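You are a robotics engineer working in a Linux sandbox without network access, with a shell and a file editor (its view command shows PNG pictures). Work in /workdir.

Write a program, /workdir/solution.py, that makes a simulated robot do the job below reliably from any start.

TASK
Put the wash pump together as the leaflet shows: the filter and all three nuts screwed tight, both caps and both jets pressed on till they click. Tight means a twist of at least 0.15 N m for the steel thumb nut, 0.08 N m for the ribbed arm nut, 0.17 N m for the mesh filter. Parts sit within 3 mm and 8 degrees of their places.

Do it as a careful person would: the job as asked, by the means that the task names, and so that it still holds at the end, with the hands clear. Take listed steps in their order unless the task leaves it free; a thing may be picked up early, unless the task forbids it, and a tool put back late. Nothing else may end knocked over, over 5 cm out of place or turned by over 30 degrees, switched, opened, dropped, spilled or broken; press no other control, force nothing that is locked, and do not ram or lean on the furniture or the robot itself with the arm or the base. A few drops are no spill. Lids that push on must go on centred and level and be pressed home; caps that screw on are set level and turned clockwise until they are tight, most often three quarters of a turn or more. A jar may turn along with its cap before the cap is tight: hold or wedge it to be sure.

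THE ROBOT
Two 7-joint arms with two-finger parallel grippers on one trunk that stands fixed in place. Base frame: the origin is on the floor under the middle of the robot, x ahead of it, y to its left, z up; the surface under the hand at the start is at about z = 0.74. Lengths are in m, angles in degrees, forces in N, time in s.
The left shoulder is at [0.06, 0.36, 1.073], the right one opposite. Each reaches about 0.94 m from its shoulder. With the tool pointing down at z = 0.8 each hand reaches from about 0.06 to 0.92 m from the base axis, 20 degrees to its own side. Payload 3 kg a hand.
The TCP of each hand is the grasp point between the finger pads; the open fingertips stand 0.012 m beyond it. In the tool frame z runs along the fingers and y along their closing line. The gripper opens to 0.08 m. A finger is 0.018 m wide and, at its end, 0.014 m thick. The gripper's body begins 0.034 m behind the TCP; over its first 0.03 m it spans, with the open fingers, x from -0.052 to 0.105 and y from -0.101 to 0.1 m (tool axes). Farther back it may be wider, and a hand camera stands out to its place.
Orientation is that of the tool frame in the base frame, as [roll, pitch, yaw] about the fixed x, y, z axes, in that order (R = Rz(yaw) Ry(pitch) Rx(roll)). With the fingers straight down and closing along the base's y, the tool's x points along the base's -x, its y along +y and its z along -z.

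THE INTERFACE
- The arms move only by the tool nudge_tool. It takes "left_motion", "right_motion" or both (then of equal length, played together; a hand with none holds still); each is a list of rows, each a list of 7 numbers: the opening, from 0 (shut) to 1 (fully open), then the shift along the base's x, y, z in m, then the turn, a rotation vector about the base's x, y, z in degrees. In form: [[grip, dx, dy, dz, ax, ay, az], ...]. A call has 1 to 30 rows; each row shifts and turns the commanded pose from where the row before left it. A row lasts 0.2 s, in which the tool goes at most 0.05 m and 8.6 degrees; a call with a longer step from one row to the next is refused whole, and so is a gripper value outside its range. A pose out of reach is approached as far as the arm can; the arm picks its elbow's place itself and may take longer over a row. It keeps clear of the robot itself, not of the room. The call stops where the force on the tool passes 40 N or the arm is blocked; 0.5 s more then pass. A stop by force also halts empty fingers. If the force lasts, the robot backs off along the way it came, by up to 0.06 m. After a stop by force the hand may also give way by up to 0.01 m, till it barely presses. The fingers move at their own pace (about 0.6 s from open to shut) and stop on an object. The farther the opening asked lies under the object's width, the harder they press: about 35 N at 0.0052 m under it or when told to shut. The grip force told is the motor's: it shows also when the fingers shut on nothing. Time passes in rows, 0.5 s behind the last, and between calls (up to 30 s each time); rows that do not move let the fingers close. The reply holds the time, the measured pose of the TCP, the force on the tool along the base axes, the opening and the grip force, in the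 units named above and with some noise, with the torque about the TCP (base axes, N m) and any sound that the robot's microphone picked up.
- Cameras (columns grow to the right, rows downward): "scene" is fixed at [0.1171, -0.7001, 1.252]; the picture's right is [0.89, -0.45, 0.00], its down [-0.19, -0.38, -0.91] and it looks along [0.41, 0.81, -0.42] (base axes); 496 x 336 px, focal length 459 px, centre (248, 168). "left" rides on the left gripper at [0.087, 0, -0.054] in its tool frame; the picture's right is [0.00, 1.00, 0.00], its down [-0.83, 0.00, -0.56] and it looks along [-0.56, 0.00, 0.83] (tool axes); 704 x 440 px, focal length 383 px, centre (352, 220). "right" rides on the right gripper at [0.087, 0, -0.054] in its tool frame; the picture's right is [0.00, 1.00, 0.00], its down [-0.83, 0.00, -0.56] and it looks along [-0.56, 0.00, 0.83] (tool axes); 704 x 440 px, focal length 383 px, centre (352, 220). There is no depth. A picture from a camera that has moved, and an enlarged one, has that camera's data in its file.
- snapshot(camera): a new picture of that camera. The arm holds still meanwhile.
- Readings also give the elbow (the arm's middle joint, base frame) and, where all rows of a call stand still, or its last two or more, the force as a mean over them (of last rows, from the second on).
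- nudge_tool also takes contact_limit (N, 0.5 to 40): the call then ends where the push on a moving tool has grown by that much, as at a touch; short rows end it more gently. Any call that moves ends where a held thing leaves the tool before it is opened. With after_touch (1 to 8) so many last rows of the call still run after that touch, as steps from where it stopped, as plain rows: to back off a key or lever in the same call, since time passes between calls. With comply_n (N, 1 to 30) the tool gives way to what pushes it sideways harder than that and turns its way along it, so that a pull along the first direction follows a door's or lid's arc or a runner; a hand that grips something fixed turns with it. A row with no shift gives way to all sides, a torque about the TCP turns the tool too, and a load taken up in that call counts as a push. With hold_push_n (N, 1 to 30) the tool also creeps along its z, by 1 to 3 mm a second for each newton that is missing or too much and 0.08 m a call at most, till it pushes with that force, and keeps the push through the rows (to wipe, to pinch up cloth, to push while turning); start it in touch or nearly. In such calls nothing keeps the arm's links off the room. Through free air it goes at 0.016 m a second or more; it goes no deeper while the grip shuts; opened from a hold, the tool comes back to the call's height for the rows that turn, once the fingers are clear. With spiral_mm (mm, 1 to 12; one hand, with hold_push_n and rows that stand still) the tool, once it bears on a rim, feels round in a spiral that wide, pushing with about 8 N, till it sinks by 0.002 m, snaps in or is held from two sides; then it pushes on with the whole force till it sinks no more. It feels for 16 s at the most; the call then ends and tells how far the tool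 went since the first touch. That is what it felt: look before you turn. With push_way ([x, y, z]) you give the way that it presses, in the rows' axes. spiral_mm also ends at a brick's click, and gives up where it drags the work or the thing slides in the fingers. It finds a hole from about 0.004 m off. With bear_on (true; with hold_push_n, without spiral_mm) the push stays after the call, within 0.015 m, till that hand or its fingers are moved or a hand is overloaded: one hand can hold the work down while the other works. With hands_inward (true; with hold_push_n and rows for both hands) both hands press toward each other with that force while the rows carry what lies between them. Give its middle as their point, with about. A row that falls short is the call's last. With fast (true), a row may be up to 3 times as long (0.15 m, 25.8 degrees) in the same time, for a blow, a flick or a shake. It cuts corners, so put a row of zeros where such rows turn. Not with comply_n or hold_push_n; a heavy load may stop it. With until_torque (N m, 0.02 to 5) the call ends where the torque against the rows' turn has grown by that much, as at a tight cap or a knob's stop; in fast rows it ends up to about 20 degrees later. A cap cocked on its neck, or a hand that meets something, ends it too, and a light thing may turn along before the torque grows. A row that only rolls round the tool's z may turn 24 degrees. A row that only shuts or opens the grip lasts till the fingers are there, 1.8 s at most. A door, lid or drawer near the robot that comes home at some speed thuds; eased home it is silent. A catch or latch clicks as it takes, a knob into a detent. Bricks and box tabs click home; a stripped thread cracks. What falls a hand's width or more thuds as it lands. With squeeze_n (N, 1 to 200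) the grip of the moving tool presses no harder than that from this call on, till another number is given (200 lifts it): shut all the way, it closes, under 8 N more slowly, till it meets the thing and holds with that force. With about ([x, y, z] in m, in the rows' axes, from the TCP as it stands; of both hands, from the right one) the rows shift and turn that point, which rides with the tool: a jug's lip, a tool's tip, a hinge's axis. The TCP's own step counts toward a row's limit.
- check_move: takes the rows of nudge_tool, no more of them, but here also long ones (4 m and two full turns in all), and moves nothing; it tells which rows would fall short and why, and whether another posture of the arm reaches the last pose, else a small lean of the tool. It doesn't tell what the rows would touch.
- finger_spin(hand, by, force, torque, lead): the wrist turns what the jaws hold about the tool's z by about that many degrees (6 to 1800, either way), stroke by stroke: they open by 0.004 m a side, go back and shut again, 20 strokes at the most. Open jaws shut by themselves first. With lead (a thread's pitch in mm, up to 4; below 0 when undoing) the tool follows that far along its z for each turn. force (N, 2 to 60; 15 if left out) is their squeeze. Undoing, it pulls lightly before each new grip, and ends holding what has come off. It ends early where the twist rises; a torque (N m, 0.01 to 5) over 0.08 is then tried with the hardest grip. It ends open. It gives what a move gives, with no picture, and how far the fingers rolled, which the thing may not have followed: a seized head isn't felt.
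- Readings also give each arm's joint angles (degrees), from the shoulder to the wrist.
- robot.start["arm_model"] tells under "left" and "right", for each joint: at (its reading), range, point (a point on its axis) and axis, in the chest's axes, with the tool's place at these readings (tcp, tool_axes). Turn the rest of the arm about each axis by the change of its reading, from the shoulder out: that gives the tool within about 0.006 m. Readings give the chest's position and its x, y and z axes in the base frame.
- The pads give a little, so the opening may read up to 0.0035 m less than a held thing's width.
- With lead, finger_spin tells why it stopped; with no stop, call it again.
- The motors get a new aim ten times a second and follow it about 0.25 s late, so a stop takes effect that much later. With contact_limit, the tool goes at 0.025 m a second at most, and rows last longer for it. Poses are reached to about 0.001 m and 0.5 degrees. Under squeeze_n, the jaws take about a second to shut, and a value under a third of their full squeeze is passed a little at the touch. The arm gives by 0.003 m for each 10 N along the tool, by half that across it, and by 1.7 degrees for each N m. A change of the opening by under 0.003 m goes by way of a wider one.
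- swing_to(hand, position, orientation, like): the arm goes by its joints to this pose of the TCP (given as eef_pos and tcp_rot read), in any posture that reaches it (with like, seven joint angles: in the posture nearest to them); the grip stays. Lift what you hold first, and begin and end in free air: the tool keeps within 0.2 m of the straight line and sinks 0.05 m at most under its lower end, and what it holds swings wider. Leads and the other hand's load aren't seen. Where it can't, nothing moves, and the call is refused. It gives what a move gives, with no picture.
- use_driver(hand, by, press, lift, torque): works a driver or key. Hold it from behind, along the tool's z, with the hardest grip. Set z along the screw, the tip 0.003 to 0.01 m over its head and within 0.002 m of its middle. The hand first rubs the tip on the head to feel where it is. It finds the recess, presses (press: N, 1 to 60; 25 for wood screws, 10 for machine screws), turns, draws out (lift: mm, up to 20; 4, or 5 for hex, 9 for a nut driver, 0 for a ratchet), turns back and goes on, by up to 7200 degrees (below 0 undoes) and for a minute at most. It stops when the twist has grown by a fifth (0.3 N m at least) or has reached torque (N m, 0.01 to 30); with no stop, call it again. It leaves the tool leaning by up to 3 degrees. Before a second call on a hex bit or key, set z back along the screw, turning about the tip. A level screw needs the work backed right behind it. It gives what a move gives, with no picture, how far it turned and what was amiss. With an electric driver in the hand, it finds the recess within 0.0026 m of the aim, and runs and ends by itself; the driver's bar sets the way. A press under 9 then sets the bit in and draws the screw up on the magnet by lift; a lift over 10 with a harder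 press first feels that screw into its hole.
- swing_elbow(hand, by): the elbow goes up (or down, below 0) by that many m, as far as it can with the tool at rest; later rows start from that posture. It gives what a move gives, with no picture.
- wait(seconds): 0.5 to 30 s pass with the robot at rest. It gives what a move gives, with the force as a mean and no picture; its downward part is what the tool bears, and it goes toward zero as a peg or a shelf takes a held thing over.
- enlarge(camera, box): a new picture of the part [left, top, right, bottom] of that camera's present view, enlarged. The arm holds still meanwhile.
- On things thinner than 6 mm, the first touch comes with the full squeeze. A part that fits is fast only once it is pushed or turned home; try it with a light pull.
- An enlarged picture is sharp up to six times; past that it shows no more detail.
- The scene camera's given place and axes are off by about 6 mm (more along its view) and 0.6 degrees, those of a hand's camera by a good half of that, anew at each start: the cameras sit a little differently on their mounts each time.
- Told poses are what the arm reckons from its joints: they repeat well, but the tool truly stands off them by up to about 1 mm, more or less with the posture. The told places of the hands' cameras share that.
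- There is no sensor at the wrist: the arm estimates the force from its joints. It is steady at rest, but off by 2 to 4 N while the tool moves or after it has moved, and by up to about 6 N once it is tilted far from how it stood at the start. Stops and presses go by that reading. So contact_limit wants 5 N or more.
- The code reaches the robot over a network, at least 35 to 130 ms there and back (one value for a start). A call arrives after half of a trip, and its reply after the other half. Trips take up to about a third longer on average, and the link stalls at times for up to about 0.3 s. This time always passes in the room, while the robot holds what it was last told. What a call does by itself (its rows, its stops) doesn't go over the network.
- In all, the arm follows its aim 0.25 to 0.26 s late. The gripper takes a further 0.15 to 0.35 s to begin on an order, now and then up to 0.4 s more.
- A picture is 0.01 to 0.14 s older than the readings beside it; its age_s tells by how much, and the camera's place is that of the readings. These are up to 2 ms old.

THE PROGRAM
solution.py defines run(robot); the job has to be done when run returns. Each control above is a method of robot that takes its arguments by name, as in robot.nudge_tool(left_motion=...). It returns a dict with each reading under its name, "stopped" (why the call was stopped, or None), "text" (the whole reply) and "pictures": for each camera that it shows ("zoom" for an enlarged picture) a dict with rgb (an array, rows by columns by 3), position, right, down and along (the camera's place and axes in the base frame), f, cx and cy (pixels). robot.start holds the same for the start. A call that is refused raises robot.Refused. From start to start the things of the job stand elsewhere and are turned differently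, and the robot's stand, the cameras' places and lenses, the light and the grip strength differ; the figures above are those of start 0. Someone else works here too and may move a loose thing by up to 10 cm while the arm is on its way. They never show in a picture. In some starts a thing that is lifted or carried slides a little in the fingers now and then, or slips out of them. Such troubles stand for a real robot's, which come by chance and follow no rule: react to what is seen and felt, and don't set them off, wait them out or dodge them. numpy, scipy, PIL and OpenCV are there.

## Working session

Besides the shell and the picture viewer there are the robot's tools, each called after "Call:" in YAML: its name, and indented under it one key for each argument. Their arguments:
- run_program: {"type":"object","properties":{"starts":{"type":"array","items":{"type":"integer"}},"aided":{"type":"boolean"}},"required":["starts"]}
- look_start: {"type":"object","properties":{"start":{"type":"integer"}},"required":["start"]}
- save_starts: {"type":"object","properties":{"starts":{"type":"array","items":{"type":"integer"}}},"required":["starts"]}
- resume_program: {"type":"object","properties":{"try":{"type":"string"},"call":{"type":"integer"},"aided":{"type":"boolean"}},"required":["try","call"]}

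Start 0 reads:
clock: 0.0
left_eef_pos: [0.5194, 0.2961, 1.0927]
left_tcp_rot: [180.0, 0.0, 180.0]
left_ft_force: [0.0, 0.0, 0.0]
left_ft_torque: [0.0, 0.0, 0.0]
left_finger_gap: 0.08
left_grip_force: 0.1
left_joint angles: [2.6, -15.4, 5.0, 132.2, 1.5, 63.2, 6.8]
left_elbow: [0.055, 0.3531, 1.399]
right_eef_pos: [0.5087, -0.2149, 1.0543]
right_tcp_rot: [-180.0, 0.1, -180.0]
right_ft_force: [0.0, 0.0, 0.0]
right_ft_torque: [0.0, 0.0, 0.0]
right_finger_gap: 0.08
right_grip_force: 0.0
right_joint angles: [10.7, -12.0, 6.9, 134.6, 1.7, 57.3, 16.6]
right_elbow: [0.0719, -0.3482, 1.3989]
chest position: [0.0, -0.0, 1.0729]
chest axes: [[1.0, 0.0004, 0.0], [-0.0004, 1.0, 0.0], [0.0, 0.0, 1.0]]
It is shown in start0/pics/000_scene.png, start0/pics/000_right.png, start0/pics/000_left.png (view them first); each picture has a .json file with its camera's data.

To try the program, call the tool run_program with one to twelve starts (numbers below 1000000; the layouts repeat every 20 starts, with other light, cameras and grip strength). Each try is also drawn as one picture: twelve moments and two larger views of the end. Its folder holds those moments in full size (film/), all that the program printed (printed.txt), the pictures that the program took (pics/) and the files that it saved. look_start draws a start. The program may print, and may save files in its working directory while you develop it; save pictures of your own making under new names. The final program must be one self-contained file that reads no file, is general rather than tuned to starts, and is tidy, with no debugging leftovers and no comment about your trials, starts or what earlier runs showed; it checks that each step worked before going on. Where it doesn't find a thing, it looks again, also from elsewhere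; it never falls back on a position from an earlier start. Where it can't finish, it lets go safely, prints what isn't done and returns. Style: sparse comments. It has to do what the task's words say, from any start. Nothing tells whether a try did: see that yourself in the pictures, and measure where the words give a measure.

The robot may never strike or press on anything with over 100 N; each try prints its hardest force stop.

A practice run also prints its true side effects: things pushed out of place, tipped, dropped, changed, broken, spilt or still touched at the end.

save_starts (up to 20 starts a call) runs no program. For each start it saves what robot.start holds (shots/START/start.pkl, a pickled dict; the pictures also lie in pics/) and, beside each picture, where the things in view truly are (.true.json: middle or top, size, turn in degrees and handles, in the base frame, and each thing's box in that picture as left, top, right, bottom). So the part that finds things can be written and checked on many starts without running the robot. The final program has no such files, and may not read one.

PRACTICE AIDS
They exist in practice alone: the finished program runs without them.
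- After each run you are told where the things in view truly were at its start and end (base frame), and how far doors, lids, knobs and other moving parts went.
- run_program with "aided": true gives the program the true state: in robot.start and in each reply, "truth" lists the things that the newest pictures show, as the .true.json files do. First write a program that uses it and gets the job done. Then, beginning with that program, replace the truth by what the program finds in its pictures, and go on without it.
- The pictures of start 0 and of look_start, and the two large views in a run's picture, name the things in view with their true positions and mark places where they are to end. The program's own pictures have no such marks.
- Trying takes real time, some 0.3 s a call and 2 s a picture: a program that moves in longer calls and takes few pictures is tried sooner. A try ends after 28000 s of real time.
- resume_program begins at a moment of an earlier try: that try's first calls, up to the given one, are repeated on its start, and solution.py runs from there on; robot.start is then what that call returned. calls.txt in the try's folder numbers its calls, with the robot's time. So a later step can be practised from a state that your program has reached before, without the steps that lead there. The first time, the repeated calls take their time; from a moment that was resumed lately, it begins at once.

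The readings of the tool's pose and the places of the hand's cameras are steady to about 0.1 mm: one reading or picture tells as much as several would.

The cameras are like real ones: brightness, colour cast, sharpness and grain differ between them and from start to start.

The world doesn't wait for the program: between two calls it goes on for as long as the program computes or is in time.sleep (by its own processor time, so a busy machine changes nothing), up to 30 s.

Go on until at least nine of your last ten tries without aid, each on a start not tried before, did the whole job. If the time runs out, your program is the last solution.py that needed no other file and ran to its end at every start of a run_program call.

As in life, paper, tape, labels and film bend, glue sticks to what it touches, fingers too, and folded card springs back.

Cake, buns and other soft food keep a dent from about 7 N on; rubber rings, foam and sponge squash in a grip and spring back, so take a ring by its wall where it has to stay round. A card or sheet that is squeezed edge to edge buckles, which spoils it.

```bash
cd /workdir; ls -laR . | head -50; cat start0/pics/*.json; nproc; free -g; python3 -V
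```

```text
.:
total 16
drwxr-xr-x  4 agent agent 4096 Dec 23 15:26 .
drwxr-xr-x 22 root  root  4096 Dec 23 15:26 ..
drwxr-xr-x  2 agent agent 4096 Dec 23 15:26 pics
drwxr-xr-x  3 agent agent 4096 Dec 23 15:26 start0

./pics:
total 8
drwxr-xr-x 2 agent agent 4096 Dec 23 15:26 .
drwxr-xr-x 4 agent agent 4096 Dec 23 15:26 ..

./start0:
total 12
drwxr-xr-x 3 agent agent 4096 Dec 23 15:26 .
drwxr-xr-x 4 agent agent 4096 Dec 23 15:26 ..
drwxr-xr-x 2 agent agent 4096 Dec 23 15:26 pics

./start0/pics:
total 1124
drwxr-xr-x 2 agent agent   4096 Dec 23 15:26 .
drwxr-xr-x 3 agent agent   4096 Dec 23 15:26 ..
-rw-r--r-- 1 agent agent    196 Jan  1  1970 000_left.json
-rw-r--r-- 1 agent agent 421584 Jan  1  1970 000_left.png
-rw-r--r-- 1 agent agent    197 Jan  1  1970 000_right.json
-rw-r--r-- 1 agent agent 437629 Jan  1  1970 000_right.png
-rw-r--r-- 1 agent agent    196 Jan  1  1970 000_scene.json
-rw-r--r-- 1 agent agent 267642 Jan  1  1970 000_scene.png
{"position": [0.4334, 0.2963, 1.1467], "right": [0.0008, 1.0, -0.0007], "down": [0.8268, -0.0003, 0.5625], "along": [0.5625, -0.001, -0.8268], "f": 382.6, "cx": 352.0, "cy": 220.0, "age_s": 0.045}{"position": [0.4212, -0.2138, 1.1082], "right": [0.0005, 1.0, 0.0001], "down": [0.8263, -0.0005, 0.5633], "along": [0.5633, -0.0002, -0.8263], "f": 382.6, "cx": 352.0, "cy": 220.0, "age_s": 0.029}{"position": [0.1171, -0.7001, 1.252], "right": [0.8935, -0.4491, 0.0], "down": [-0.1886, -0.3753, -0.9075], "along": [0.4075, 0.8109, -0.42], "f": 458.9, "cx": 248.0, "cy": 168.0, "age_s": 0.106}2
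               total        used        free      shared  buff/cache   available
Mem:               3           0           3           0           0           3
Swap:              0           0           0
Python 3.13.15
```

View /workdir/start0/pics/000_scene.png

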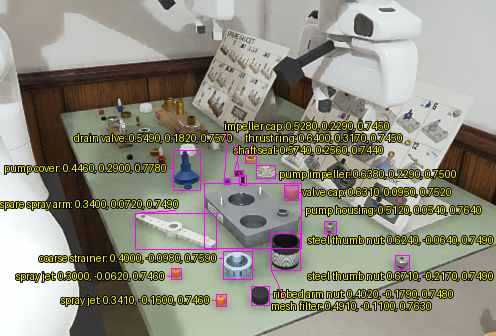

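View /workdir/start0/pics/000_right.png

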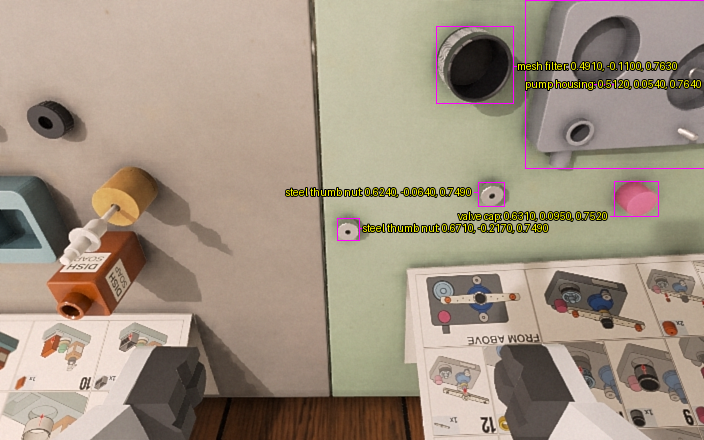

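View /workdir/start0/pics/000_left.png

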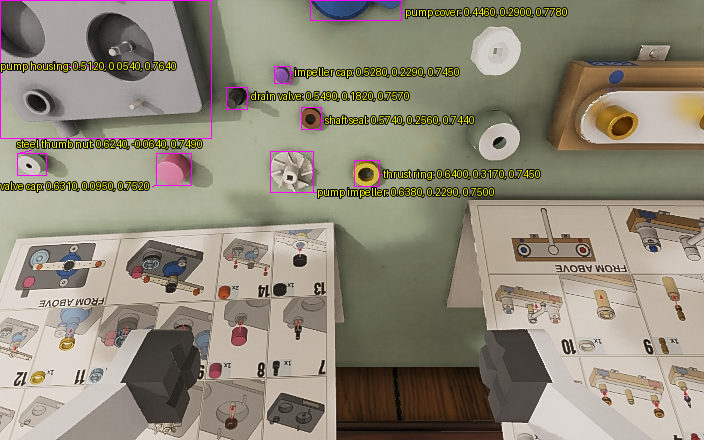

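Call:
save_starts:
  starts: [0,1,2,3,4,5,6,7,8,9,10,11,12,13,14,15,16,17,18,19]

```text
shots/0: start.pkl, pics/000_scene.true.json, pics/000_right.true.json, pics/000_left.true.json
shots/1: start.pkl, pics/000_scene.true.json, pics/000_right.true.json, pics/000_left.true.json
shots/2: start.pkl, pics/000_scene.true.json, pics/000_right.true.json, pics/000_left.true.json
shots/3: start.pkl, pics/000_scene.true.json, pics/000_right.true.json, pics/000_left.true.json
shots/4: start.pkl, pics/000_scene.true.json, pics/000_right.true.json, pics/000_left.true.json
shots/5: start.pkl, pics/000_scene.true.json, pics/000_right.true.json, pics/000_left.true.json
shots/6: start.pkl, pics/000_scene.true.json, pics/000_right.true.json, pics/000_left.true.json
shots/7: start.pkl, pics/000_scene.true.json, pics/000_right.true.json, pics/000_left.true.json
shots/8: start.pkl, pics/000_scene.true.json, pics/000_right.true.json, pics/000_left.true.json
shots/9: start.pkl, pics/000_scene.true.json, pics/000_right.true.json, pics/000_left.true.json
shots/10: start.pkl, pics/000_scene.true.json, pics/000_right.true.json, pics/000_left.true.json
shots/11: start.pkl, pics/000_scene.true.json, pics/000_right.true.json, pics/000_left.true.json
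shots/12: start.pkl, pics/000_scene.true.json, pics/000_right.true.json, pics/000_left.true.json
shots/13: start.pkl, pics/000_scene.true.json, pics/000_right.true.json, pics/000_left.true.json
shots/14: start.pkl, pics/000_scene.true.json, pics/000_right.true.json, pics/000_left.true.json
shots/15: start.pkl, pics/000_scene.true.json, pics/000_right.true.json, pics/000_left.true.json
shots/16: start.pkl, pics/000_scene.true.json, pics/000_right.true.json, pics/000_left.true.json
shots/17: start.pkl, pics/000_scene.true.json, pics/000_right.true.json, pics/000_left.true.json
shots/18: start.pkl, pics/000_scene.true.json, pics/000_right.true.json, pics/000_left.true.json
shots/19: start.pkl, pics/000_scene.true.json, pics/000_right.true.json, pics/000_left.true.json
```

```bash
cd /workdir; ls -R shots/0; cat shots/0/pics/000_scene.true.json; echo; python3 -c "
import pickle
s=pickle.load(open('shots/0/start.pkl','rb'))
for k,v in s.items():
    if k=='pictures':
        for c,p in v.items(): print(c,{a:(b.shape if a=='rgb' else b) for a,b in p.items()})
    else: print(k,':',v)
"; pip list 2>/dev/null; which gcc g++ cc
```

```text
shots/0:
pics
start.pkl

shots/0/pics:
000_left.json
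000_left.png
000_left.true.json
000_right.json
000_right.png
000_right.true.json
000_scene.json
000_scene.png
000_scene.true.json
{"time_s": 0.0, "things": [{"name": "pump housing", "centre": [0.512, 0.054, 0.764], "size": [0.19, 0.146, 0.048], "yaw": -87.0, "tilt": 0, "foot_top_z": [0.74, 0.788], "box": [204, 183, 301, 248]}, {"name": "shaft seal", "centre": [0.574, 0.256, 0.744], "size": [0.022, 0.022, 0.008], "yaw": 44.0, "tilt": 0, "foot_top_z": [0.74, 0.748], "box": [234, 170, 243, 176]}, {"name": "pump impeller", "centre": [0.638, 0.229, 0.75], "size": [0.05, 0.05, 0.02], "yaw": -102.0, "tilt": 0, "foot_top_z": [0.74, 0.76], "box": [256, 165, 275, 178]}, {"name": "pump cover", "centre": [0.446, 0.29, 0.778], "size": [0.066, 0.116, 0.076], "yaw": -16.0, "tilt": 0, "foot_top_z": [0.74, 0.816], "box": [173, 150, 200, 190]}, {"name": "thrust ring", "centre": [0.64, 0.317, 0.745], "size": [0.03, 0.03, 0.01], "yaw": 58.0, "tilt": 0, "foot_top_z": [0.74, 0.75], "box": [245, 156, 256, 163]}, {"name": "spare spray arm", "centre": [0.34, 0.072, 0.749], "size": [0.2, 0.034, 0.017], "yaw": -59.0, "tilt": 0, "foot_top_z": [0.74, 0.757], "box": [135, 213, 216, 249]}, {"name": "drain valve", "centre": [0.549, 0.182, 0.757], "size": [0.016, 0.016, 0.034], "yaw": 37.0, "tilt": 0, "foot_top_z": [0.74, 0.774], "box": [239, 175, 246, 185]}, {"name": "coarse strainer", "centre": [0.4, -0.098, 0.759], "size": [0.051, 0.051, 0.038], "yaw": 111.0, "tilt": 0, "foot_top_z": [0.74, 0.778], "box": [223, 251, 252, 279]}, {"name": "impeller cap", "centre": [0.528, 0.229, 0.745], "size": [0.015, 0.015, 0.01], "yaw": -134.0, "tilt": 0, "foot_top_z": [0.74, 0.75], "box": [224, 178, 230, 184]}, {"name": "steel thumb nut", "centre": [0.671, -0.217, 0.749], "size": [0.024, 0.024, 0.018], "yaw": -160.0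, "tilt": 0, "foot_top_z": [0.74, 0.758], "box": [395, 255, 409, 269]}, {"name": "steel thumb nut", "centre": [0.624, -0.064, 0.749], "size": [0.024, 0.024, 0.018], "yaw": -11.0, "tilt": 0, "foot_top_z": [0.74, 0.758], "box": [324, 221, 336, 233]}, {"name": "ribbed arm nut", "centre": [0.402, -0.179, 0.748], "size": [0.03, 0.03, 0.016], "yaw": 88.0, "tilt": 0, "foot_top_z": [0.74, 0.756], "box": [251, 286, 269, 305]}, {"name": "spray jet", "centre": [0.341, -0.16, 0.746], "size": [0.016, 0.016, 0.013], "yaw": 159.0, "tilt": 0, "foot_top_z": [0.74, 0.753], "box": [216, 294, 226, 306]}, {"name": "spray jet", "centre": [0.3, -0.062, 0.746], "size": [0.016, 0.016, 0.013], "yaw": -144.0, "tilt": 0, "foot_top_z": [0.74, 0.753], "box": [171, 268, 181, 279]}, {"name": "valve cap", "centre": [0.631, 0.095, 0.752], "size": [0.031, 0.031, 0.024], "yaw": -177.0, "tilt": 0, "foot_top_z": [0.74, 0.764], "box": [284, 185, 298, 200]}, {"name": "mesh filter", "centre": [0.491, -0.11, 0.763], "size": [0.052, 0.052, 0.046], "yaw": -57.0, "tilt": 0, "foot_top_z": [0.74, 0.786], "box": [271, 233, 300, 270]}]}
stopped : None
text : clock: 0.0
left_eef_pos: [0.5194, 0.2961, 1.0927]
left_tcp_rot: [180.0, 0.0, 180.0]
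left_ft_force: [0.0, 0.0, 0.0]
left_ft_torque: [0.0, 0.0, 0.0]
left_finger_gap: 0.08
left_grip_force: 0.1
left_joint angles: [2.6, -15.4, 5.0, 132.2, 1.5, 63.2, 6.8]
left_elbow: [0.055, 0.3531, 1.399]
right_eef_pos: [0.5087, -0.2149, 1.0543]
right_tcp_rot: [-180.0, 0.1, -180.0]
right_ft_force: [0.0, 0.0, 0.0]
right_ft_torque: [0.0, 0.0, 0.0]
right_finger_gap: 0.08
right_grip_force: 0.0
right_joint angles: [10.7, -12.0, 6.9, 134.6, 1.7, 57.3, 16.6]
right_elbow: [0.0719, -0.3482, 1.3989]
chest position: [0.0, -0.0, 1.0729]
chest axes: [[1.0, 0.0004, 0.0], [-0.0004, 1.0, 0.0], [0.0, 0.0, 1.0]]
clock : 0.0
left_eef_pos : [0.5194, 0.2961, 1.0927]
left_tcp_rot : [180.0, 0.0, 180.0]
left_ft_force : [0.0, 0.0, 0.0]
left_ft_torque : [0.0, 0.0, 0.0]
left_finger_gap : 0.08
left_grip_force : 0.1
left_joint angles : [2.6, -15.4, 5.0, 132.2, 1.5, 63.2, 6.8]
left_elbow : [0.055, 0.3531, 1.399]
right_eef_pos : [0.5087, -0.2149, 1.0543]
right_tcp_rot : [-180.0, 0.1, -180.0]
right_ft_force : [0.0, 0.0, 0.0]
right_ft_torque : [0.0, 0.0, 0.0]
right_finger_gap : 0.08
right_grip_force : 0.0
right_joint angles : [10.7, -12.0, 6.9, 134.6, 1.7, 57.3, 16.6]
right_elbow : [0.0719, -0.3482, 1.3989]
chest position : [0.0, -0.0, 1.0729]
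chest axes : [[1.0, 0.0004, 0.0], [-0.0004, 1.0, 0.0], [0.0, 0.0, 1.0]]
scene {'position': array([ 0.1171, -0.7001,  1.252 ]), 'right': array([ 0.8935, -0.4491,  0.    ]), 'down': array([-0.1886, -0.3753, -0.9075]), 'along': array([ 0.4075,  0.8109, -0.42  ]), 'f': 458.9, 'cx': 248.0, 'cy': 168.0, 'age_s': 0.106, 'rgb': (336, 496, 3)}
right {'position': array([ 0.4212, -0.2138,  1.1082]), 'right': array([5.e-04, 1.e+00, 1.e-04]), 'down': array([ 8.263e-01, -5.000e-04,  5.633e-01]), 'along': array([ 5.633e-01, -2.000e-04, -8.263e-01]), 'f': 382.6, 'cx': 352.0, 'cy': 220.0, 'age_s': 0.029, 'rgb': (440, 704, 3)}
left {'position': array([0.4334, 0.2963, 1.1467]), 'right': array([ 8.e-04,  1.e+00, -7.e-04]), 'down': array([ 8.268e-01, -3.000e-04,  5.625e-01]), 'along': array([ 0.5625, -0.001 , -0.8268]), 'f': 382.6, 'cx': 352.0, 'cy': 220.0, 'age_s': 0.045, 'rgb': (440, 704, 3)}
arm_model : {'left': {'at': [2.61, -15.39, 4.99, 132.18, 1.47, 63.15, 6.76], 'range': [[-164.0, 164.0], [-99.0, 99.0], [-164.0, 164.0], [6.0, 174.0], [-164.0, 164.0], [-33.0, 179.0], [-209.0, 119.0]], 'point': [[0.06, 0.36, 0.0], [0.06, 0.36, 0.0], [-0.0238, 0.3638, 0.3047], [0.0551, 0.353, 0.3265], [0.432, 0.3063, 0.2267], [0.432, 0.3063, 0.2267], [0.5195, 0.2959, 0.1197]], 'axis': [[0.0, 0.0, -1.0], [0.0456, 0.999, 0.0], [0.2651, -0.0121, -0.9641], [0.1292, 0.9914, 0.0231], [-0.8861, 0.1049, 0.4515], [0.1177, 0.993, 0.0002], [-0.0002, -0.0002, 1.0]], 'slides': [False, False, False, False, False, False, False], 'tcp': [0.5195, 0.2959, 0.0197], 'tool_axes': [[-1.0, 0.0001, -0.0002], [0.0001, 1.0, 0.0002], [0.0002, 0.0002, -1.0]]}, 'right': {'at': [10.73, -12.03, 6.91, 134.62, 1.74, 57.25, 16.56], 'range': [[-164.0, 164.0], [-99.0, 99.0], [-164.0, 164.0], [6.0, 174.0], [-164.0, 164.0], [-33.0, 179.0],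 [-209.0, 119.0]], 'point': [[0.06, -0.36, 0.0], [0.06, -0.36, 0.0], [-0.0047, -0.3723, 0.3091], [0.0721, -0.3476, 0.3261], [0.4239, -0.2403, 0.1883], [0.4239, -0.2403, 0.1883], [0.5084, -0.2152, 0.0814]], 'axis': [[0.0, 0.0, 1.0], [-0.1863, 0.9825, 0.0], [-0.2048, -0.0388, 0.978], [-0.3005, 0.9534, -0.0251], [0.8069, 0.2401, -0.5397], [-0.285, 0.9585, 0.0004], [0.0013, 0.0008, -1.0]], 'slides': [False, False, False, False, False, False, False], 'tcp': [0.5086, -0.2151, -0.0186], 'tool_axes': [[-1.0, 0.0, -0.0013], [0.0, 1.0, 0.0008], [0.0013, 0.0008, -1.0]]}}which: no gcc in (/usr/local/sbin:/usr/local/bin:/usr/sbin:/usr/bin:/sbin:/bin)
which: no g++ in (/usr/local/sbin:/usr/local/bin:/usr/sbin:/usr/bin:/sbin:/bin)
which: no cc in (/usr/local/sbin:/usr/local/bin:/usr/sbin:/usr/bin:/sbin:/bin)
```

```bash
cd /workdir; cat > truthlib.py <<'E'
import json,glob,numpy as np
def truth(s):
    out=[]
    for c in ['scene','left','right']:
        for t in json.load(open(f'/workdir/shots/{s}/pics/000_{c}.true.json'))['things']:
            if not any(o['name']==t['name'] and o['centre']==t['centre'] for o in out): out.append(t)
    return out
E
python3 -c "
from truthlib import *
import pickle
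for s in range(20):
    T=truth(s)
    st=pickle.load(open(f'shots/{s}/start.pkl','rb'))
    print('start',s,len(T), st['left_eef_pos'],st['right_eef_pos'],st['chest position'],st['left']['f'],st['scene']['position'])
    print('   ',' | '.join('%s %.3f %.3f y%d'%(t['name'].split()[-1][:6],t['centre'][0],t['centre'][1],t['yaw']) for t in T))
    print('   ', set((t['foot_top_z'][0],t['tilt']) for t in T))
import collections
D=collections.defaultdict(set)
for s in range(20):
    for t in truth(s): D[t['name']].add(tuple(t['size']))
for k,v in D.items(): print(k,v)
"
python3 -c "
from PIL import Image
W=Image.new('RGB',(496*4,336*5))
for s in range(20):
    W.paste(Image.open(f'/workdir/shots/{s}/pics/000_scene.png'),(496*(s%4),336*(s//4)))
W.save('/tmp/scenes.png')"
```

```text
Traceback (most recent call last):
  File "<string>", line 7, in <module>
    print('start',s,len(T), st['left_eef_pos'],st['right_eef_pos'],st['chest position'],st['left']['f'],st['scene']['position'])
                                                                                        ~~^^^^^^^^
KeyError: 'left'
```

View /tmp/scenes.png

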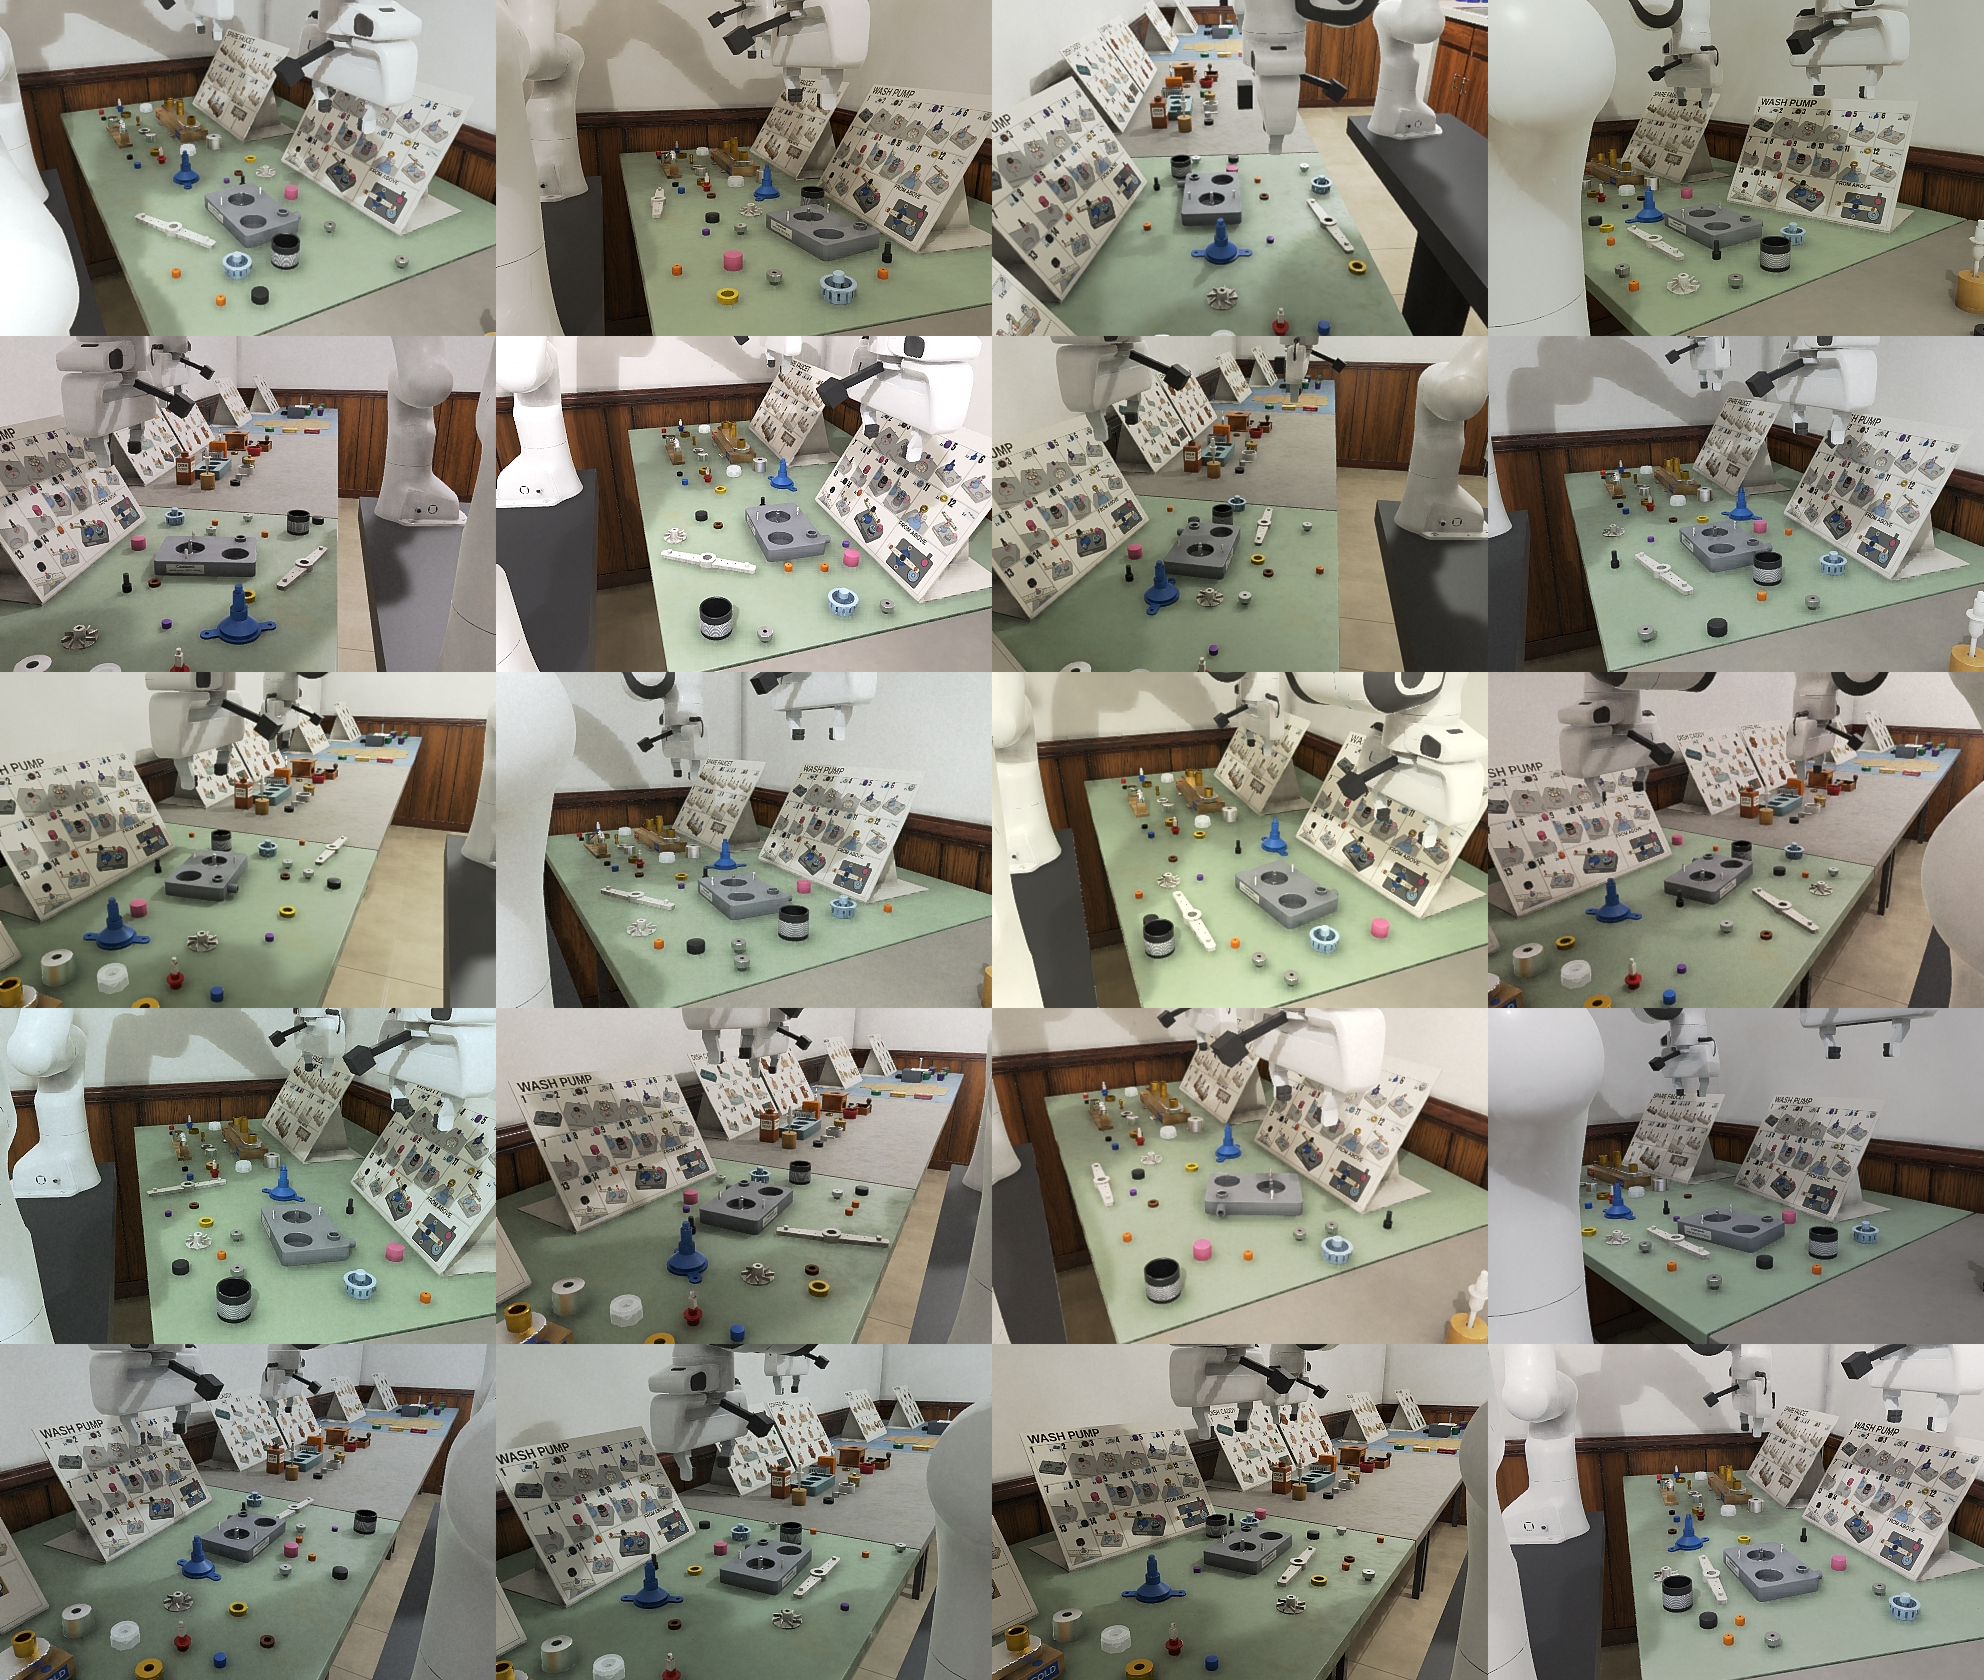

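```bash
cd /workdir; python3 -c "
from truthlib import *
import pickle
for s in range(20):
    T=truth(s)
    st=pickle.load(open(f'shots/{s}/start.pkl','rb'))
    print('start',s,len(T), st['left_eef_pos'],st['right_eef_pos'],st['chest position'],st['pictures']['left']['f'],st['pictures']['right']['f'],st['pictures']['scene']['position'],set((t['foot_top_z'][0],t['tilt']) for t in T), [ (t['centre'],t['yaw']) for t in T if t['name']=='pump housing'])
import collections
D=collections.defaultdict(set);P=collections.defaultdict(list)
for s in range(20):
    for t in truth(s): D[t['name']].add(tuple(t['size'])); P[t['name']].append(t['centre']+[t['yaw']])
for k,v in D.items(): print(k,v,len(P[k]),np.min(P[k],0),np.max(P[k],0))
print([p[3] for p in P['pump cover']]);print([p[3] for p in P['spare spray arm']])
"

```

```text
start 0 16 [0.5194, 0.2961, 1.0927] [0.5087, -0.2149, 1.0543] [0.0, -0.0, 1.0729] 382.6 382.6 [ 0.1171 -0.7001  1.252 ] {(0.74, 0)} [([0.512, 0.054, 0.764], -87.0)]
start 1 16 [0.5089, 0.1216, 1.0795] [0.4305, -0.3115, 1.0204] [0.0, 0.0001, 1.0729] 382.6 382.6 [ 0.1844 -0.8456  1.0573] {(0.74, 0)} [([0.566, -0.104, 0.764], -78.0)]
start 2 16 [0.5218, 0.3097, 0.9992] [0.5449, -0.206, 1.0919] [-0.0001, 0.0001, 1.073] 382.6 382.6 [0.5983 0.9195 1.2367] {(0.74, 0)} [([0.636, 0.07, 0.764], -90.0)]
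start 3 16 [0.5779, 0.1627, 0.9991] [0.5523, -0.2977, 1.0425] [0.0, -0.0, 1.073] 382.6 382.6 [-0.0188 -0.7619  1.0624] {(0.74, 0)} [([0.525, 0.0, 0.764], -90.0)]
start 4 16 [0.5431, 0.2221, 1.001] [0.6373, -0.2486, 1.0278] [0.0, -0.0003, 1.073] 382.6 382.6 [0.2452 0.8161 1.127 ] {(0.74, 0)} [([0.479, 0.007, 0.764], -171.0)]
start 5 16 [0.6391, 0.2355, 1.064] [0.5949, -0.3137, 1.0568] [-0.0001, 0.0, 1.0729] 382.6 382.6 [ 0.2529 -0.7863  1.2394] {(0.74, 0)} [([0.579, -0.022, 0.764], -92.0)]
start 6 16 [0.6165, 0.1423, 1.0852] [0.3987, -0.3372, 1.0575] [-0.0001, 0.0, 1.0731] 382.6 382.6 [0.3319 0.7219 1.2212] {(0.74, 0)} [([0.575, -0.1, 0.764], -90.0)]
start 7 16 [0.6256, 0.3035, 1.0688] [0.5965, -0.2505, 1.0248] [0.0, 0.0001, 1.073] 382.6 382.6 [ 0.2299 -0.8225  1.116 ] {(0.74, 0)} [([0.559, 0.025, 0.764], -87.0)]
start 8 16 [0.5155, 0.2542, 1.0258] [0.5904, -0.2812, 0.9957] [-0.0, -0.0001, 1.073] 382.6 382.6 [0.2189 0.7881 1.1421] {(0.74, 0)} [([0.633, 0.022, 0.764], 98.0)]
start 9 16 [0.4966, 0.274, 0.9918] [0.5247, -0.1768, 1.0788] [0.0, -0.0, 1.0731] 382.6 382.6 [ 0.0827 -0.7474  1.0639] {(0.74, 0)} [([0.537, 0.059, 0.764], -94.0)]
start 10 16 [0.609, 0.2505, 0.9859] [0.6013, -0.2814, 0.996] [-0.0, -0.0, 1.0729] 382.6 382.6 [ 0.1727 -0.7476  1.2422] {(0.74, 0)} [([0.56, -0.029, 0.764], -78.0)]
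start 11 16 [0.6527, 0.1195, 0.9925] [0.4534, -0.2486, 0.987] [0.0001, -0.0001, 1.0731] 382.6 382.6 [0.1123 0.6763 1.155 ] {(0.74, 0)} [([0.633, -0.11, 0.764], -88.0)]
start 12 16 [0.6287, 0.1616, 1.034] [0.5843, -0.2956, 1.048] [0.0, -0.0, 1.0728] 382.6 382.6 [ 0.2255 -0.8024  1.1825] {(0.74, 0)} [([0.534, -0.056, 0.764], -94.0)]
start 13 16 [0.4663, 0.216, 1.0675] [0.5854, -0.1745, 0.9986] [0.0001, 0.0001, 1.073] 382.6 382.6 [0.1367 0.8408 1.1212] {(0.74, 0)} [([0.525, 0.05, 0.764], -90.0)]
start 14 16 [0.5481, 0.169, 1.01] [0.4639, -0.3295, 1.0479] [0.0, -0.0001, 1.0728] 382.6 382.6 [ 0.1745 -0.7584  1.2112] {(0.74, 0)} [([0.553, -0.033, 0.764], 153.0)]
start 15 16 [0.6373, 0.1884, 1.0226] [0.5208, -0.3841, 1.0943] [0.0001, 0.0, 1.0731] 382.6 382.6 [-0.0389 -0.7773  1.0623] {(0.74, 0)} [([0.551, -0.075, 0.764], -77.0)]
start 16 16 [0.5145, 0.2679, 1.0358] [0.5822, -0.3129, 0.9956] [-0.0, 0.0, 1.073] 382.6 382.6 [0.1013 0.7209 1.1415] {(0.74, 0)} [([0.532, 0.0, 0.764], -91.0)]
start 17 16 [0.4687, 0.2434, 1.0036] [0.6085, -0.3257, 1.087] [-0.0002, -0.0001, 1.0731] 382.6 382.6 [0.0655 0.8008 1.1419] {(0.74, 0)} [([0.487, 0.029, 0.764], -88.0)]
start 18 16 [0.4712, 0.2201, 1.0458] [0.6198, -0.2823, 1.0127] [-0.0001, -0.0001, 1.0731] 382.6 382.6 [0.0899 0.7991 1.1252] {(0.74, 0)} [([0.577, -0.016, 0.764], -87.0)]
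start 19 16 [0.5146, 0.2186, 1.003] [0.605, -0.2492, 1.0768] [-0.0001, 0.0, 1.073] 382.6 382.6 [ 0.209  -0.7909  1.1393] {(0.74, 0)} [([0.499, -0.006, 0.764], -83.0)]
pump housing {(0.19, 0.146, 0.048)} 20 [ 4.79e-01 -1.10e-01  7.64e-01 -1.71e+02] [6.36e-01 7.00e-02 7.64e-01 1.53e+02]
shaft seal {(0.022, 0.022, 0.008)} 20 [ 3.16e-01 -9.30e-02  7.44e-01 -1.75e+02] [  0.648   0.333   0.744 175.   ]
pump impeller {(0.05, 0.05, 0.02)} 20 [   0.29    -0.193    0.75  -180.   ] [  0.638   0.385   0.75  165.   ]
pump cover {(0.066, 0.116, 0.076)} 20 [ 3.61e-01  7.00e-02  7.78e-01 -1.71e+02] [  0.703   0.311   0.778 138.   ]
thrust ring {(0.03, 0.03, 0.01)} 20 [   0.296   -0.284    0.745 -180.   ] [  0.694   0.325   0.745 178.   ]
spare spray arm {(0.2, 0.034, 0.017)} 20 [   0.288   -0.257    0.749 -171.   ] [  0.492   0.244   0.749 151.   ]
drain valve {(0.016, 0.016, 0.034)} 20 [   0.329   -0.239    0.757 -115.   ] [  0.768   0.215   0.757 179.   ]
coarse strainer {(0.051, 0.051, 0.038)} 20 [   0.368   -0.357    0.759 -153.   ] [7.17e-01 2.80e-02 7.59e-01 1.75e+02]
impeller cap {(0.015, 0.015, 0.01)} 19 [ 2.80e-01 -1.53e-01  7.45e-01 -1.77e+02] [  0.684   0.266   0.745 163.   ]
steel thumb nut {(0.024, 0.024, 0.018)} 40 [   0.263   -0.311    0.749 -176.   ] [6.72e-01 9.60e-02 7.49e-01 1.70e+02]
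ribbed arm nut {(0.03, 0.03, 0.016)} 20 [   0.273   -0.264    0.748 -159.   ] [  0.747   0.193   0.748 173.   ]
spray jet {(0.016, 0.016, 0.013)} 40 [   0.264   -0.318    0.746 -167.   ] [  0.818   0.17    0.746 161.   ]
valve cap {(0.031, 0.031, 0.024)} 20 [   0.366   -0.288    0.752 -177.   ] [  0.847   0.26    0.752 174.   ]
mesh filter {(0.052, 0.052, 0.046)} 20 [   0.277   -0.273    0.763 -176.   ] [7.07e-01 5.00e-02 7.63e-01 1.76e+02]
red cartridge {(0.025, 0.025, 0.047)} 1 [  0.42    0.36    0.763 -90.   ] [  0.42    0.36    0.763 -90.   ]
[-16.0, 138.0, 88.0, 85.0, 115.0, 20.0, -1.0, -139.0, 106.0, -107.0, 5.0, -73.0, 42.0, -132.0, -49.0, -171.0, 81.0, -64.0, 123.0, -63.0]
[-59.0, -99.0, -78.0, -89.0, -111.0, -32.0, -90.0, 105.0, -96.0, -61.0, -86.0, 151.0, -171.0, -167.0, -91.0, -90.0, 82.0, -91.0, -84.0, -90.0]
```

```bash
cd /workdir; cat > devlib.py <<'E'
import numpy as np, cv2, json, time
from scipy.spatial.transform import Rotation as Rot
DOWN = np.diag([-1.0, 1.0, -1.0])
def rz(a): return Rot.from_euler('z', a, degrees=True).as_matrix()
def ry(a): return Rot.from_euler('y', a, degrees=True).as_matrix()
def rx(a): return Rot.from_euler('x', a, degrees=True).as_matrix()
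class Dev:
    def __init__(s, robot):
        s.r = robot; s.last = robot.start; s.g = {'left':1.0,'right':1.0}
    def pose(s, h):
        return np.array(s.last[h+'_eef_pos']), Rot.from_euler('xyz', s.last[h+'_tcp_rot'], degrees=True).as_matrix()
    def go(s, h, p, R=None, g=None, step=0.045, **kw):
        p0, R0 = s.pose(h)
        if R is None: R = R0
        if g is not None: s.g[h] = g
        d = np.array(p) - p0; w = Rot.from_matrix(R @ R0.T).as_rotvec(degrees=True)
        n = int(max(1, np.ceil(np.linalg.norm(d)/step), np.ceil(np.linalg.norm(w)/8.0)))
        rows = [[s.g[h], *map(float, d/n), *map(float, w/n)]]*n
        s.last = s.r.nudge_tool(**{h+'_motion': rows}, **kw)
        return s.last
E
cat devlib.py > solution.py; cat >> solution.py <<'E'
def run(robot):
    d = Dev(robot)
    r = d.go('left', [0.45, 0.45, 1.1])
    print(r.keys()); print(r['text']); print(r['pictures'].keys())
    r = d.go('right', [0.58, 0.06, 1.08], ry(-20) @ DOWN)
    print(r['text'])
    r = robot.snapshot(camera='right')
    print(r['text'], r.keys())
    for y in (0, 140, 280):
        for x in (100, 260, 420):
            r = robot.enlarge(camera='right', box=[x, y, x+200, y+150])
    print(r['text'], {k:(v if k!='rgb' else v.shape) for k,v in r['pictures']['zoom'].items()})
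E
```

```text
(no output)
```

Call:
run_program:
  starts: [0]
  aided: true

```text
start 0: the program ran to its end; ended at 5 s after 12 calls; force stops 0; side effects: none; picture: runs/002_start0/film.png
truly, at the start (base frame, m): pump housing middle [0.512, 0.054, 0.764], turned -87.0 degrees; shaft seal middle [0.574, 0.256, 0.744], turned 44.0 degrees; pump impeller middle [0.638, 0.229, 0.75], turned -102.0 degrees; pump cover middle [0.446, 0.29, 0.778], turned -16.0 degrees; thrust ring middle [0.64, 0.317, 0.745], turned 58.0 degrees; spare spray arm middle [0.34, 0.072, 0.749], turned -59.0 degrees; drain valve middle [0.549, 0.182, 0.757], turned 37.0 degrees; coarse strainer middle [0.4, -0.098, 0.759], turned 111.0 degrees; impeller cap middle [0.528, 0.229, 0.745], turned -134.0 degrees; steel thumb nut middle [0.671, -0.217, 0.749], turned -160.0 degrees; steel thumb nut middle [0.624, -0.064, 0.749], turned -11.0 degrees; ribbed arm nut middle [0.402, -0.179, 0.748], turned 88.0 degrees; spray jet middle [0.341, -0.16, 0.746], turned 159.0 degrees; spray jet middle [0.3, -0.062, 0.746], turned -144.0 degrees; valve cap middle [0.631, 0.095, 0.752], turned -177.0 degrees; mesh filter middle [0.491, -0.11, 0.763], turned -57.0 degrees
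truly, at the end (base frame, m): pump housing middle [0.512, 0.054, 0.764], turned -87.0 degrees; shaft seal middle [0.574, 0.256, 0.744], turned 44.0 degrees; pump impeller middle [0.638, 0.229, 0.75], turned -102.0 degrees; pump cover middle [0.446, 0.29, 0.778], turned -16.0 degrees; thrust ring middle [0.64, 0.317, 0.745], turned 58.0 degrees; spare spray arm middle [0.34, 0.072, 0.749], turned -59.0 degrees; drain valve middle [0.549, 0.182, 0.757], turned 37.0 degrees; coarse strainer middle [0.4, -0.098, 0.759], turned 111.0 degrees; impeller cap middle [0.528, 0.229, 0.745], turned -134.0 degrees; steel thumb nut middle [0.671, -0.217, 0.749], turned -160.0 degrees; steel thumb nut middle [0.624, -0.064, 0.749], turned -11.0 degrees; ribbed arm nut middle [0.402, -0.179, 0.748], turned 88.0 degrees; spray jet middle [0.341, -0.16, 0.746], turned 159.0 degrees; spray jet middle [0.3, -0.062, 0.746], turned -144.0 degrees; valve cap middle [0.631, 0.095, 0.752], turned -177.0 degrees; mesh filter middle [0.491, -0.11, 0.763], turned -57.0 degrees
dict_keys(['stopped', 'text', 'clock', 'left_eef_pos', 'left_tcp_rot', 'left_ft_force', 'left_ft_torque', 'left_finger_gap', 'left_grip_force', 'left_joint angles', 'left_elbow', 'right_eef_pos', 'right_tcp_rot', 'right_ft_force', 'right_ft_torque', 'right_finger_gap', 'right_grip_force', 'right_joint angles', 'right_elbow', "left joints allow a turn about the tool's z of", 'chest position', 'chest axes', 'truth', 'pictures'])
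clock: 1.4
left_eef_pos: [0.4502, 0.45, 1.0997]
left_tcp_rot: [-179.9, 0.1, 179.9]
left_ft_force: [0.9, -0.1, 1.1]
left_ft_torque: [0.09, -0.22, 0.03]
left_finger_gap: 0.08
left_grip_force: 0.0
left_joint angles: [-5.1, -27.5, -7.1, 141.9, -3.4, 65.4, -10.1]
left_elbow: [-0.0139, 0.3639, 1.391]
right_eef_pos: [0.5089, -0.2153, 1.0543]
right_tcp_rot: [179.9, 0.1, -180.0]
right_ft_force: [0.9, 0.3, -1.0]
right_ft_torque: [-0.07, 0.13, -0.06]
right_finger_gap: 0.08
right_grip_force: 0.0
right_joint angles: [10.7, -12.0, 6.9, 134.6, 1.7, 57.3, 16.5]
right_elbow: [0.0719, -0.3482, 1.3989]
left joints allow a turn about the tool's z of: [250.0, -190.0]
chest position: [0.0001, -0.0001, 1.0729]
chest axes: [[1.0, 0.0001, -0.0001], [-0.0001, 1.0, 0.0001], [0.0001, -0.0001, 1.0]]
dict_keys([])
clock: 3.5
left_eef_pos: [0.4499, 0.4503, 1.1]
left_tcp_rot: [180.0, 0.0, -179.9]
left_ft_force: [0.1, 0.0, 1.5]
left_ft_torque: [0.1, -0.11, 0.03]
left_finger_gap: 0.08
left_grip_force: 0.0
left_joint angles: [-5.2, -27.4, -7.0, 141.8, -3.6, 65.5, -9.9]
left_elbow: [-0.0141, 0.3632, 1.391]
right_eef_pos: [0.5792, 0.0606, 1.0805]
right_tcp_rot: [-179.9, 20.0, 180.0]
right_ft_force: [0.6, 1.9, -1.6]
right_ft_torque: [-0.22, -0.09, -0.08]
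right_finger_gap: 0.08
right_grip_force: 0.0
right_joint angles: [23.7, 13.9, 19.3, 104.3, -23.7, 49.8, 55.4]
right_elbow: [0.1881, -0.2739, 1.361]
right joints allow a turn about the tool's z of: [60.0, -270.0]
chest position: [0.0, 0.0001, 1.0729]
chest axes: [[1.0, 0.0002, 0.0001], [-0.0002, 1.0, 0.0], [-0.0001, 0.0, 1.0]]
taken dict_keys(['stopped', 'text', 'taken', 'truth', 'pictures'])
2.93 times; it has an f, cx and cy of its own {'position': array([0.4796, 0.0616, 1.1013]), 'right': array([ 0.0024,  1.    , -0.001 ]), 'down': array([ 5.842e-01, -6.000e-04,  8.116e-01]), 'along': array([ 0.8116, -0.0026, -0.5842]), 'f': 1122.3, 'cx': -140.8, 'cy': -176.0, 'age_s': 0.052, 'rgb': (440, 704, 3)}
```

```bash
cd /workdir; ls runs/002_start0 runs/002_start0/*/; cat runs/002_start0/calls.txt
```

```text
runs/002_start0:
calls.txt
film
film.png
pics
printed.txt
solution.py

runs/002_start0/film/:
00_0s.png
01_0s.png
02_0s.png
03_0s.png
04_0s.png
05_0s.png
06_5s.png
07_5s.png
08_5s.png
09_5s.png
10_5s.png
11_5s.png

runs/002_start0/pics/:
000_left.json
000_left.png
000_right.json
000_right.png
000_scene.json
000_scene.png
003_right.json
003_right.png
004_zoom.json
004_zoom.png
005_zoom.json
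005_zoom.png
006_zoom.json
006_zoom.png
007_zoom.json
007_zoom.png
008_zoom.json
008_zoom.png
009_zoom.json
009_zoom.png
010_zoom.json
010_zoom.png
011_zoom.json
011_zoom.png
012_zoom.json
012_zoom.png
1 1.4 s nudge_tool
2 3.5 s nudge_tool
3 3.7 s snapshot
4 3.8 s enlarge
5 3.9 s enlarge
6 4.0 s enlarge
7 4.1 s enlarge
8 4.2 s enlarge
9 4.4 s enlarge
10 4.5 s enlarge
11 4.6 s enlarge
12 4.7 s enlarge
```

View /workdir/runs/002_start0/pics/003_right.png

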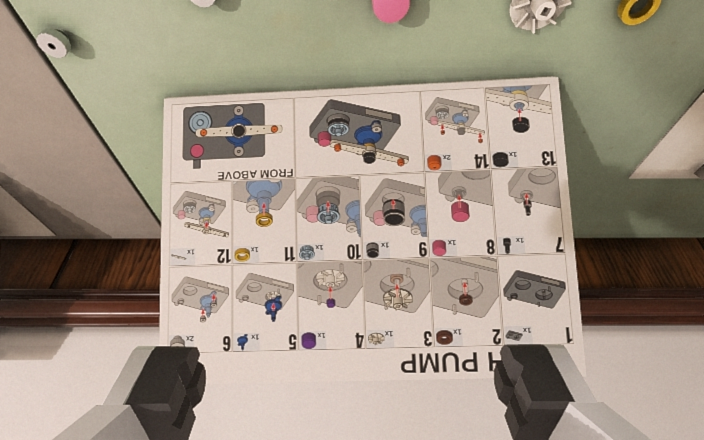

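```bash
cd /workdir; python3 -c "
from PIL import Image
import json,numpy as np,cv2
S=3.6
W=np.zeros((int(440*S),int(704*S),3),np.uint8)
for i in range(4,13):
    im=cv2.imread(f'runs/002_start0/pics/{i:03d}_zoom.png'); j=json.load(open(f'runs/002_start0/pics/{i:03d}_zoom.json'))
    k=382.6*S/j['f']
    M=np.array([[k,0,352*S-k*j['cx']],[0,k,220*S-k*j['cy']]])
    w=cv2.warpAffine(im,M,(W.shape[1],W.shape[0]),flags=cv2.INTER_CUBIC); m=cv2.warpAffine(np.ones(im.shape[:2],np.uint8),M,(W.shape[1],W.shape[0]),flags=0)
    m=cv2.erode(m,np.ones((5,5)))
    W[m>0]=w[m>0]
W=W[int(70*S):int(380*S),int(155*S):int(590*S)][::-1,::-1]
cv2.imwrite('/tmp/leaf.png',W)"
```

```text
(no output)
```

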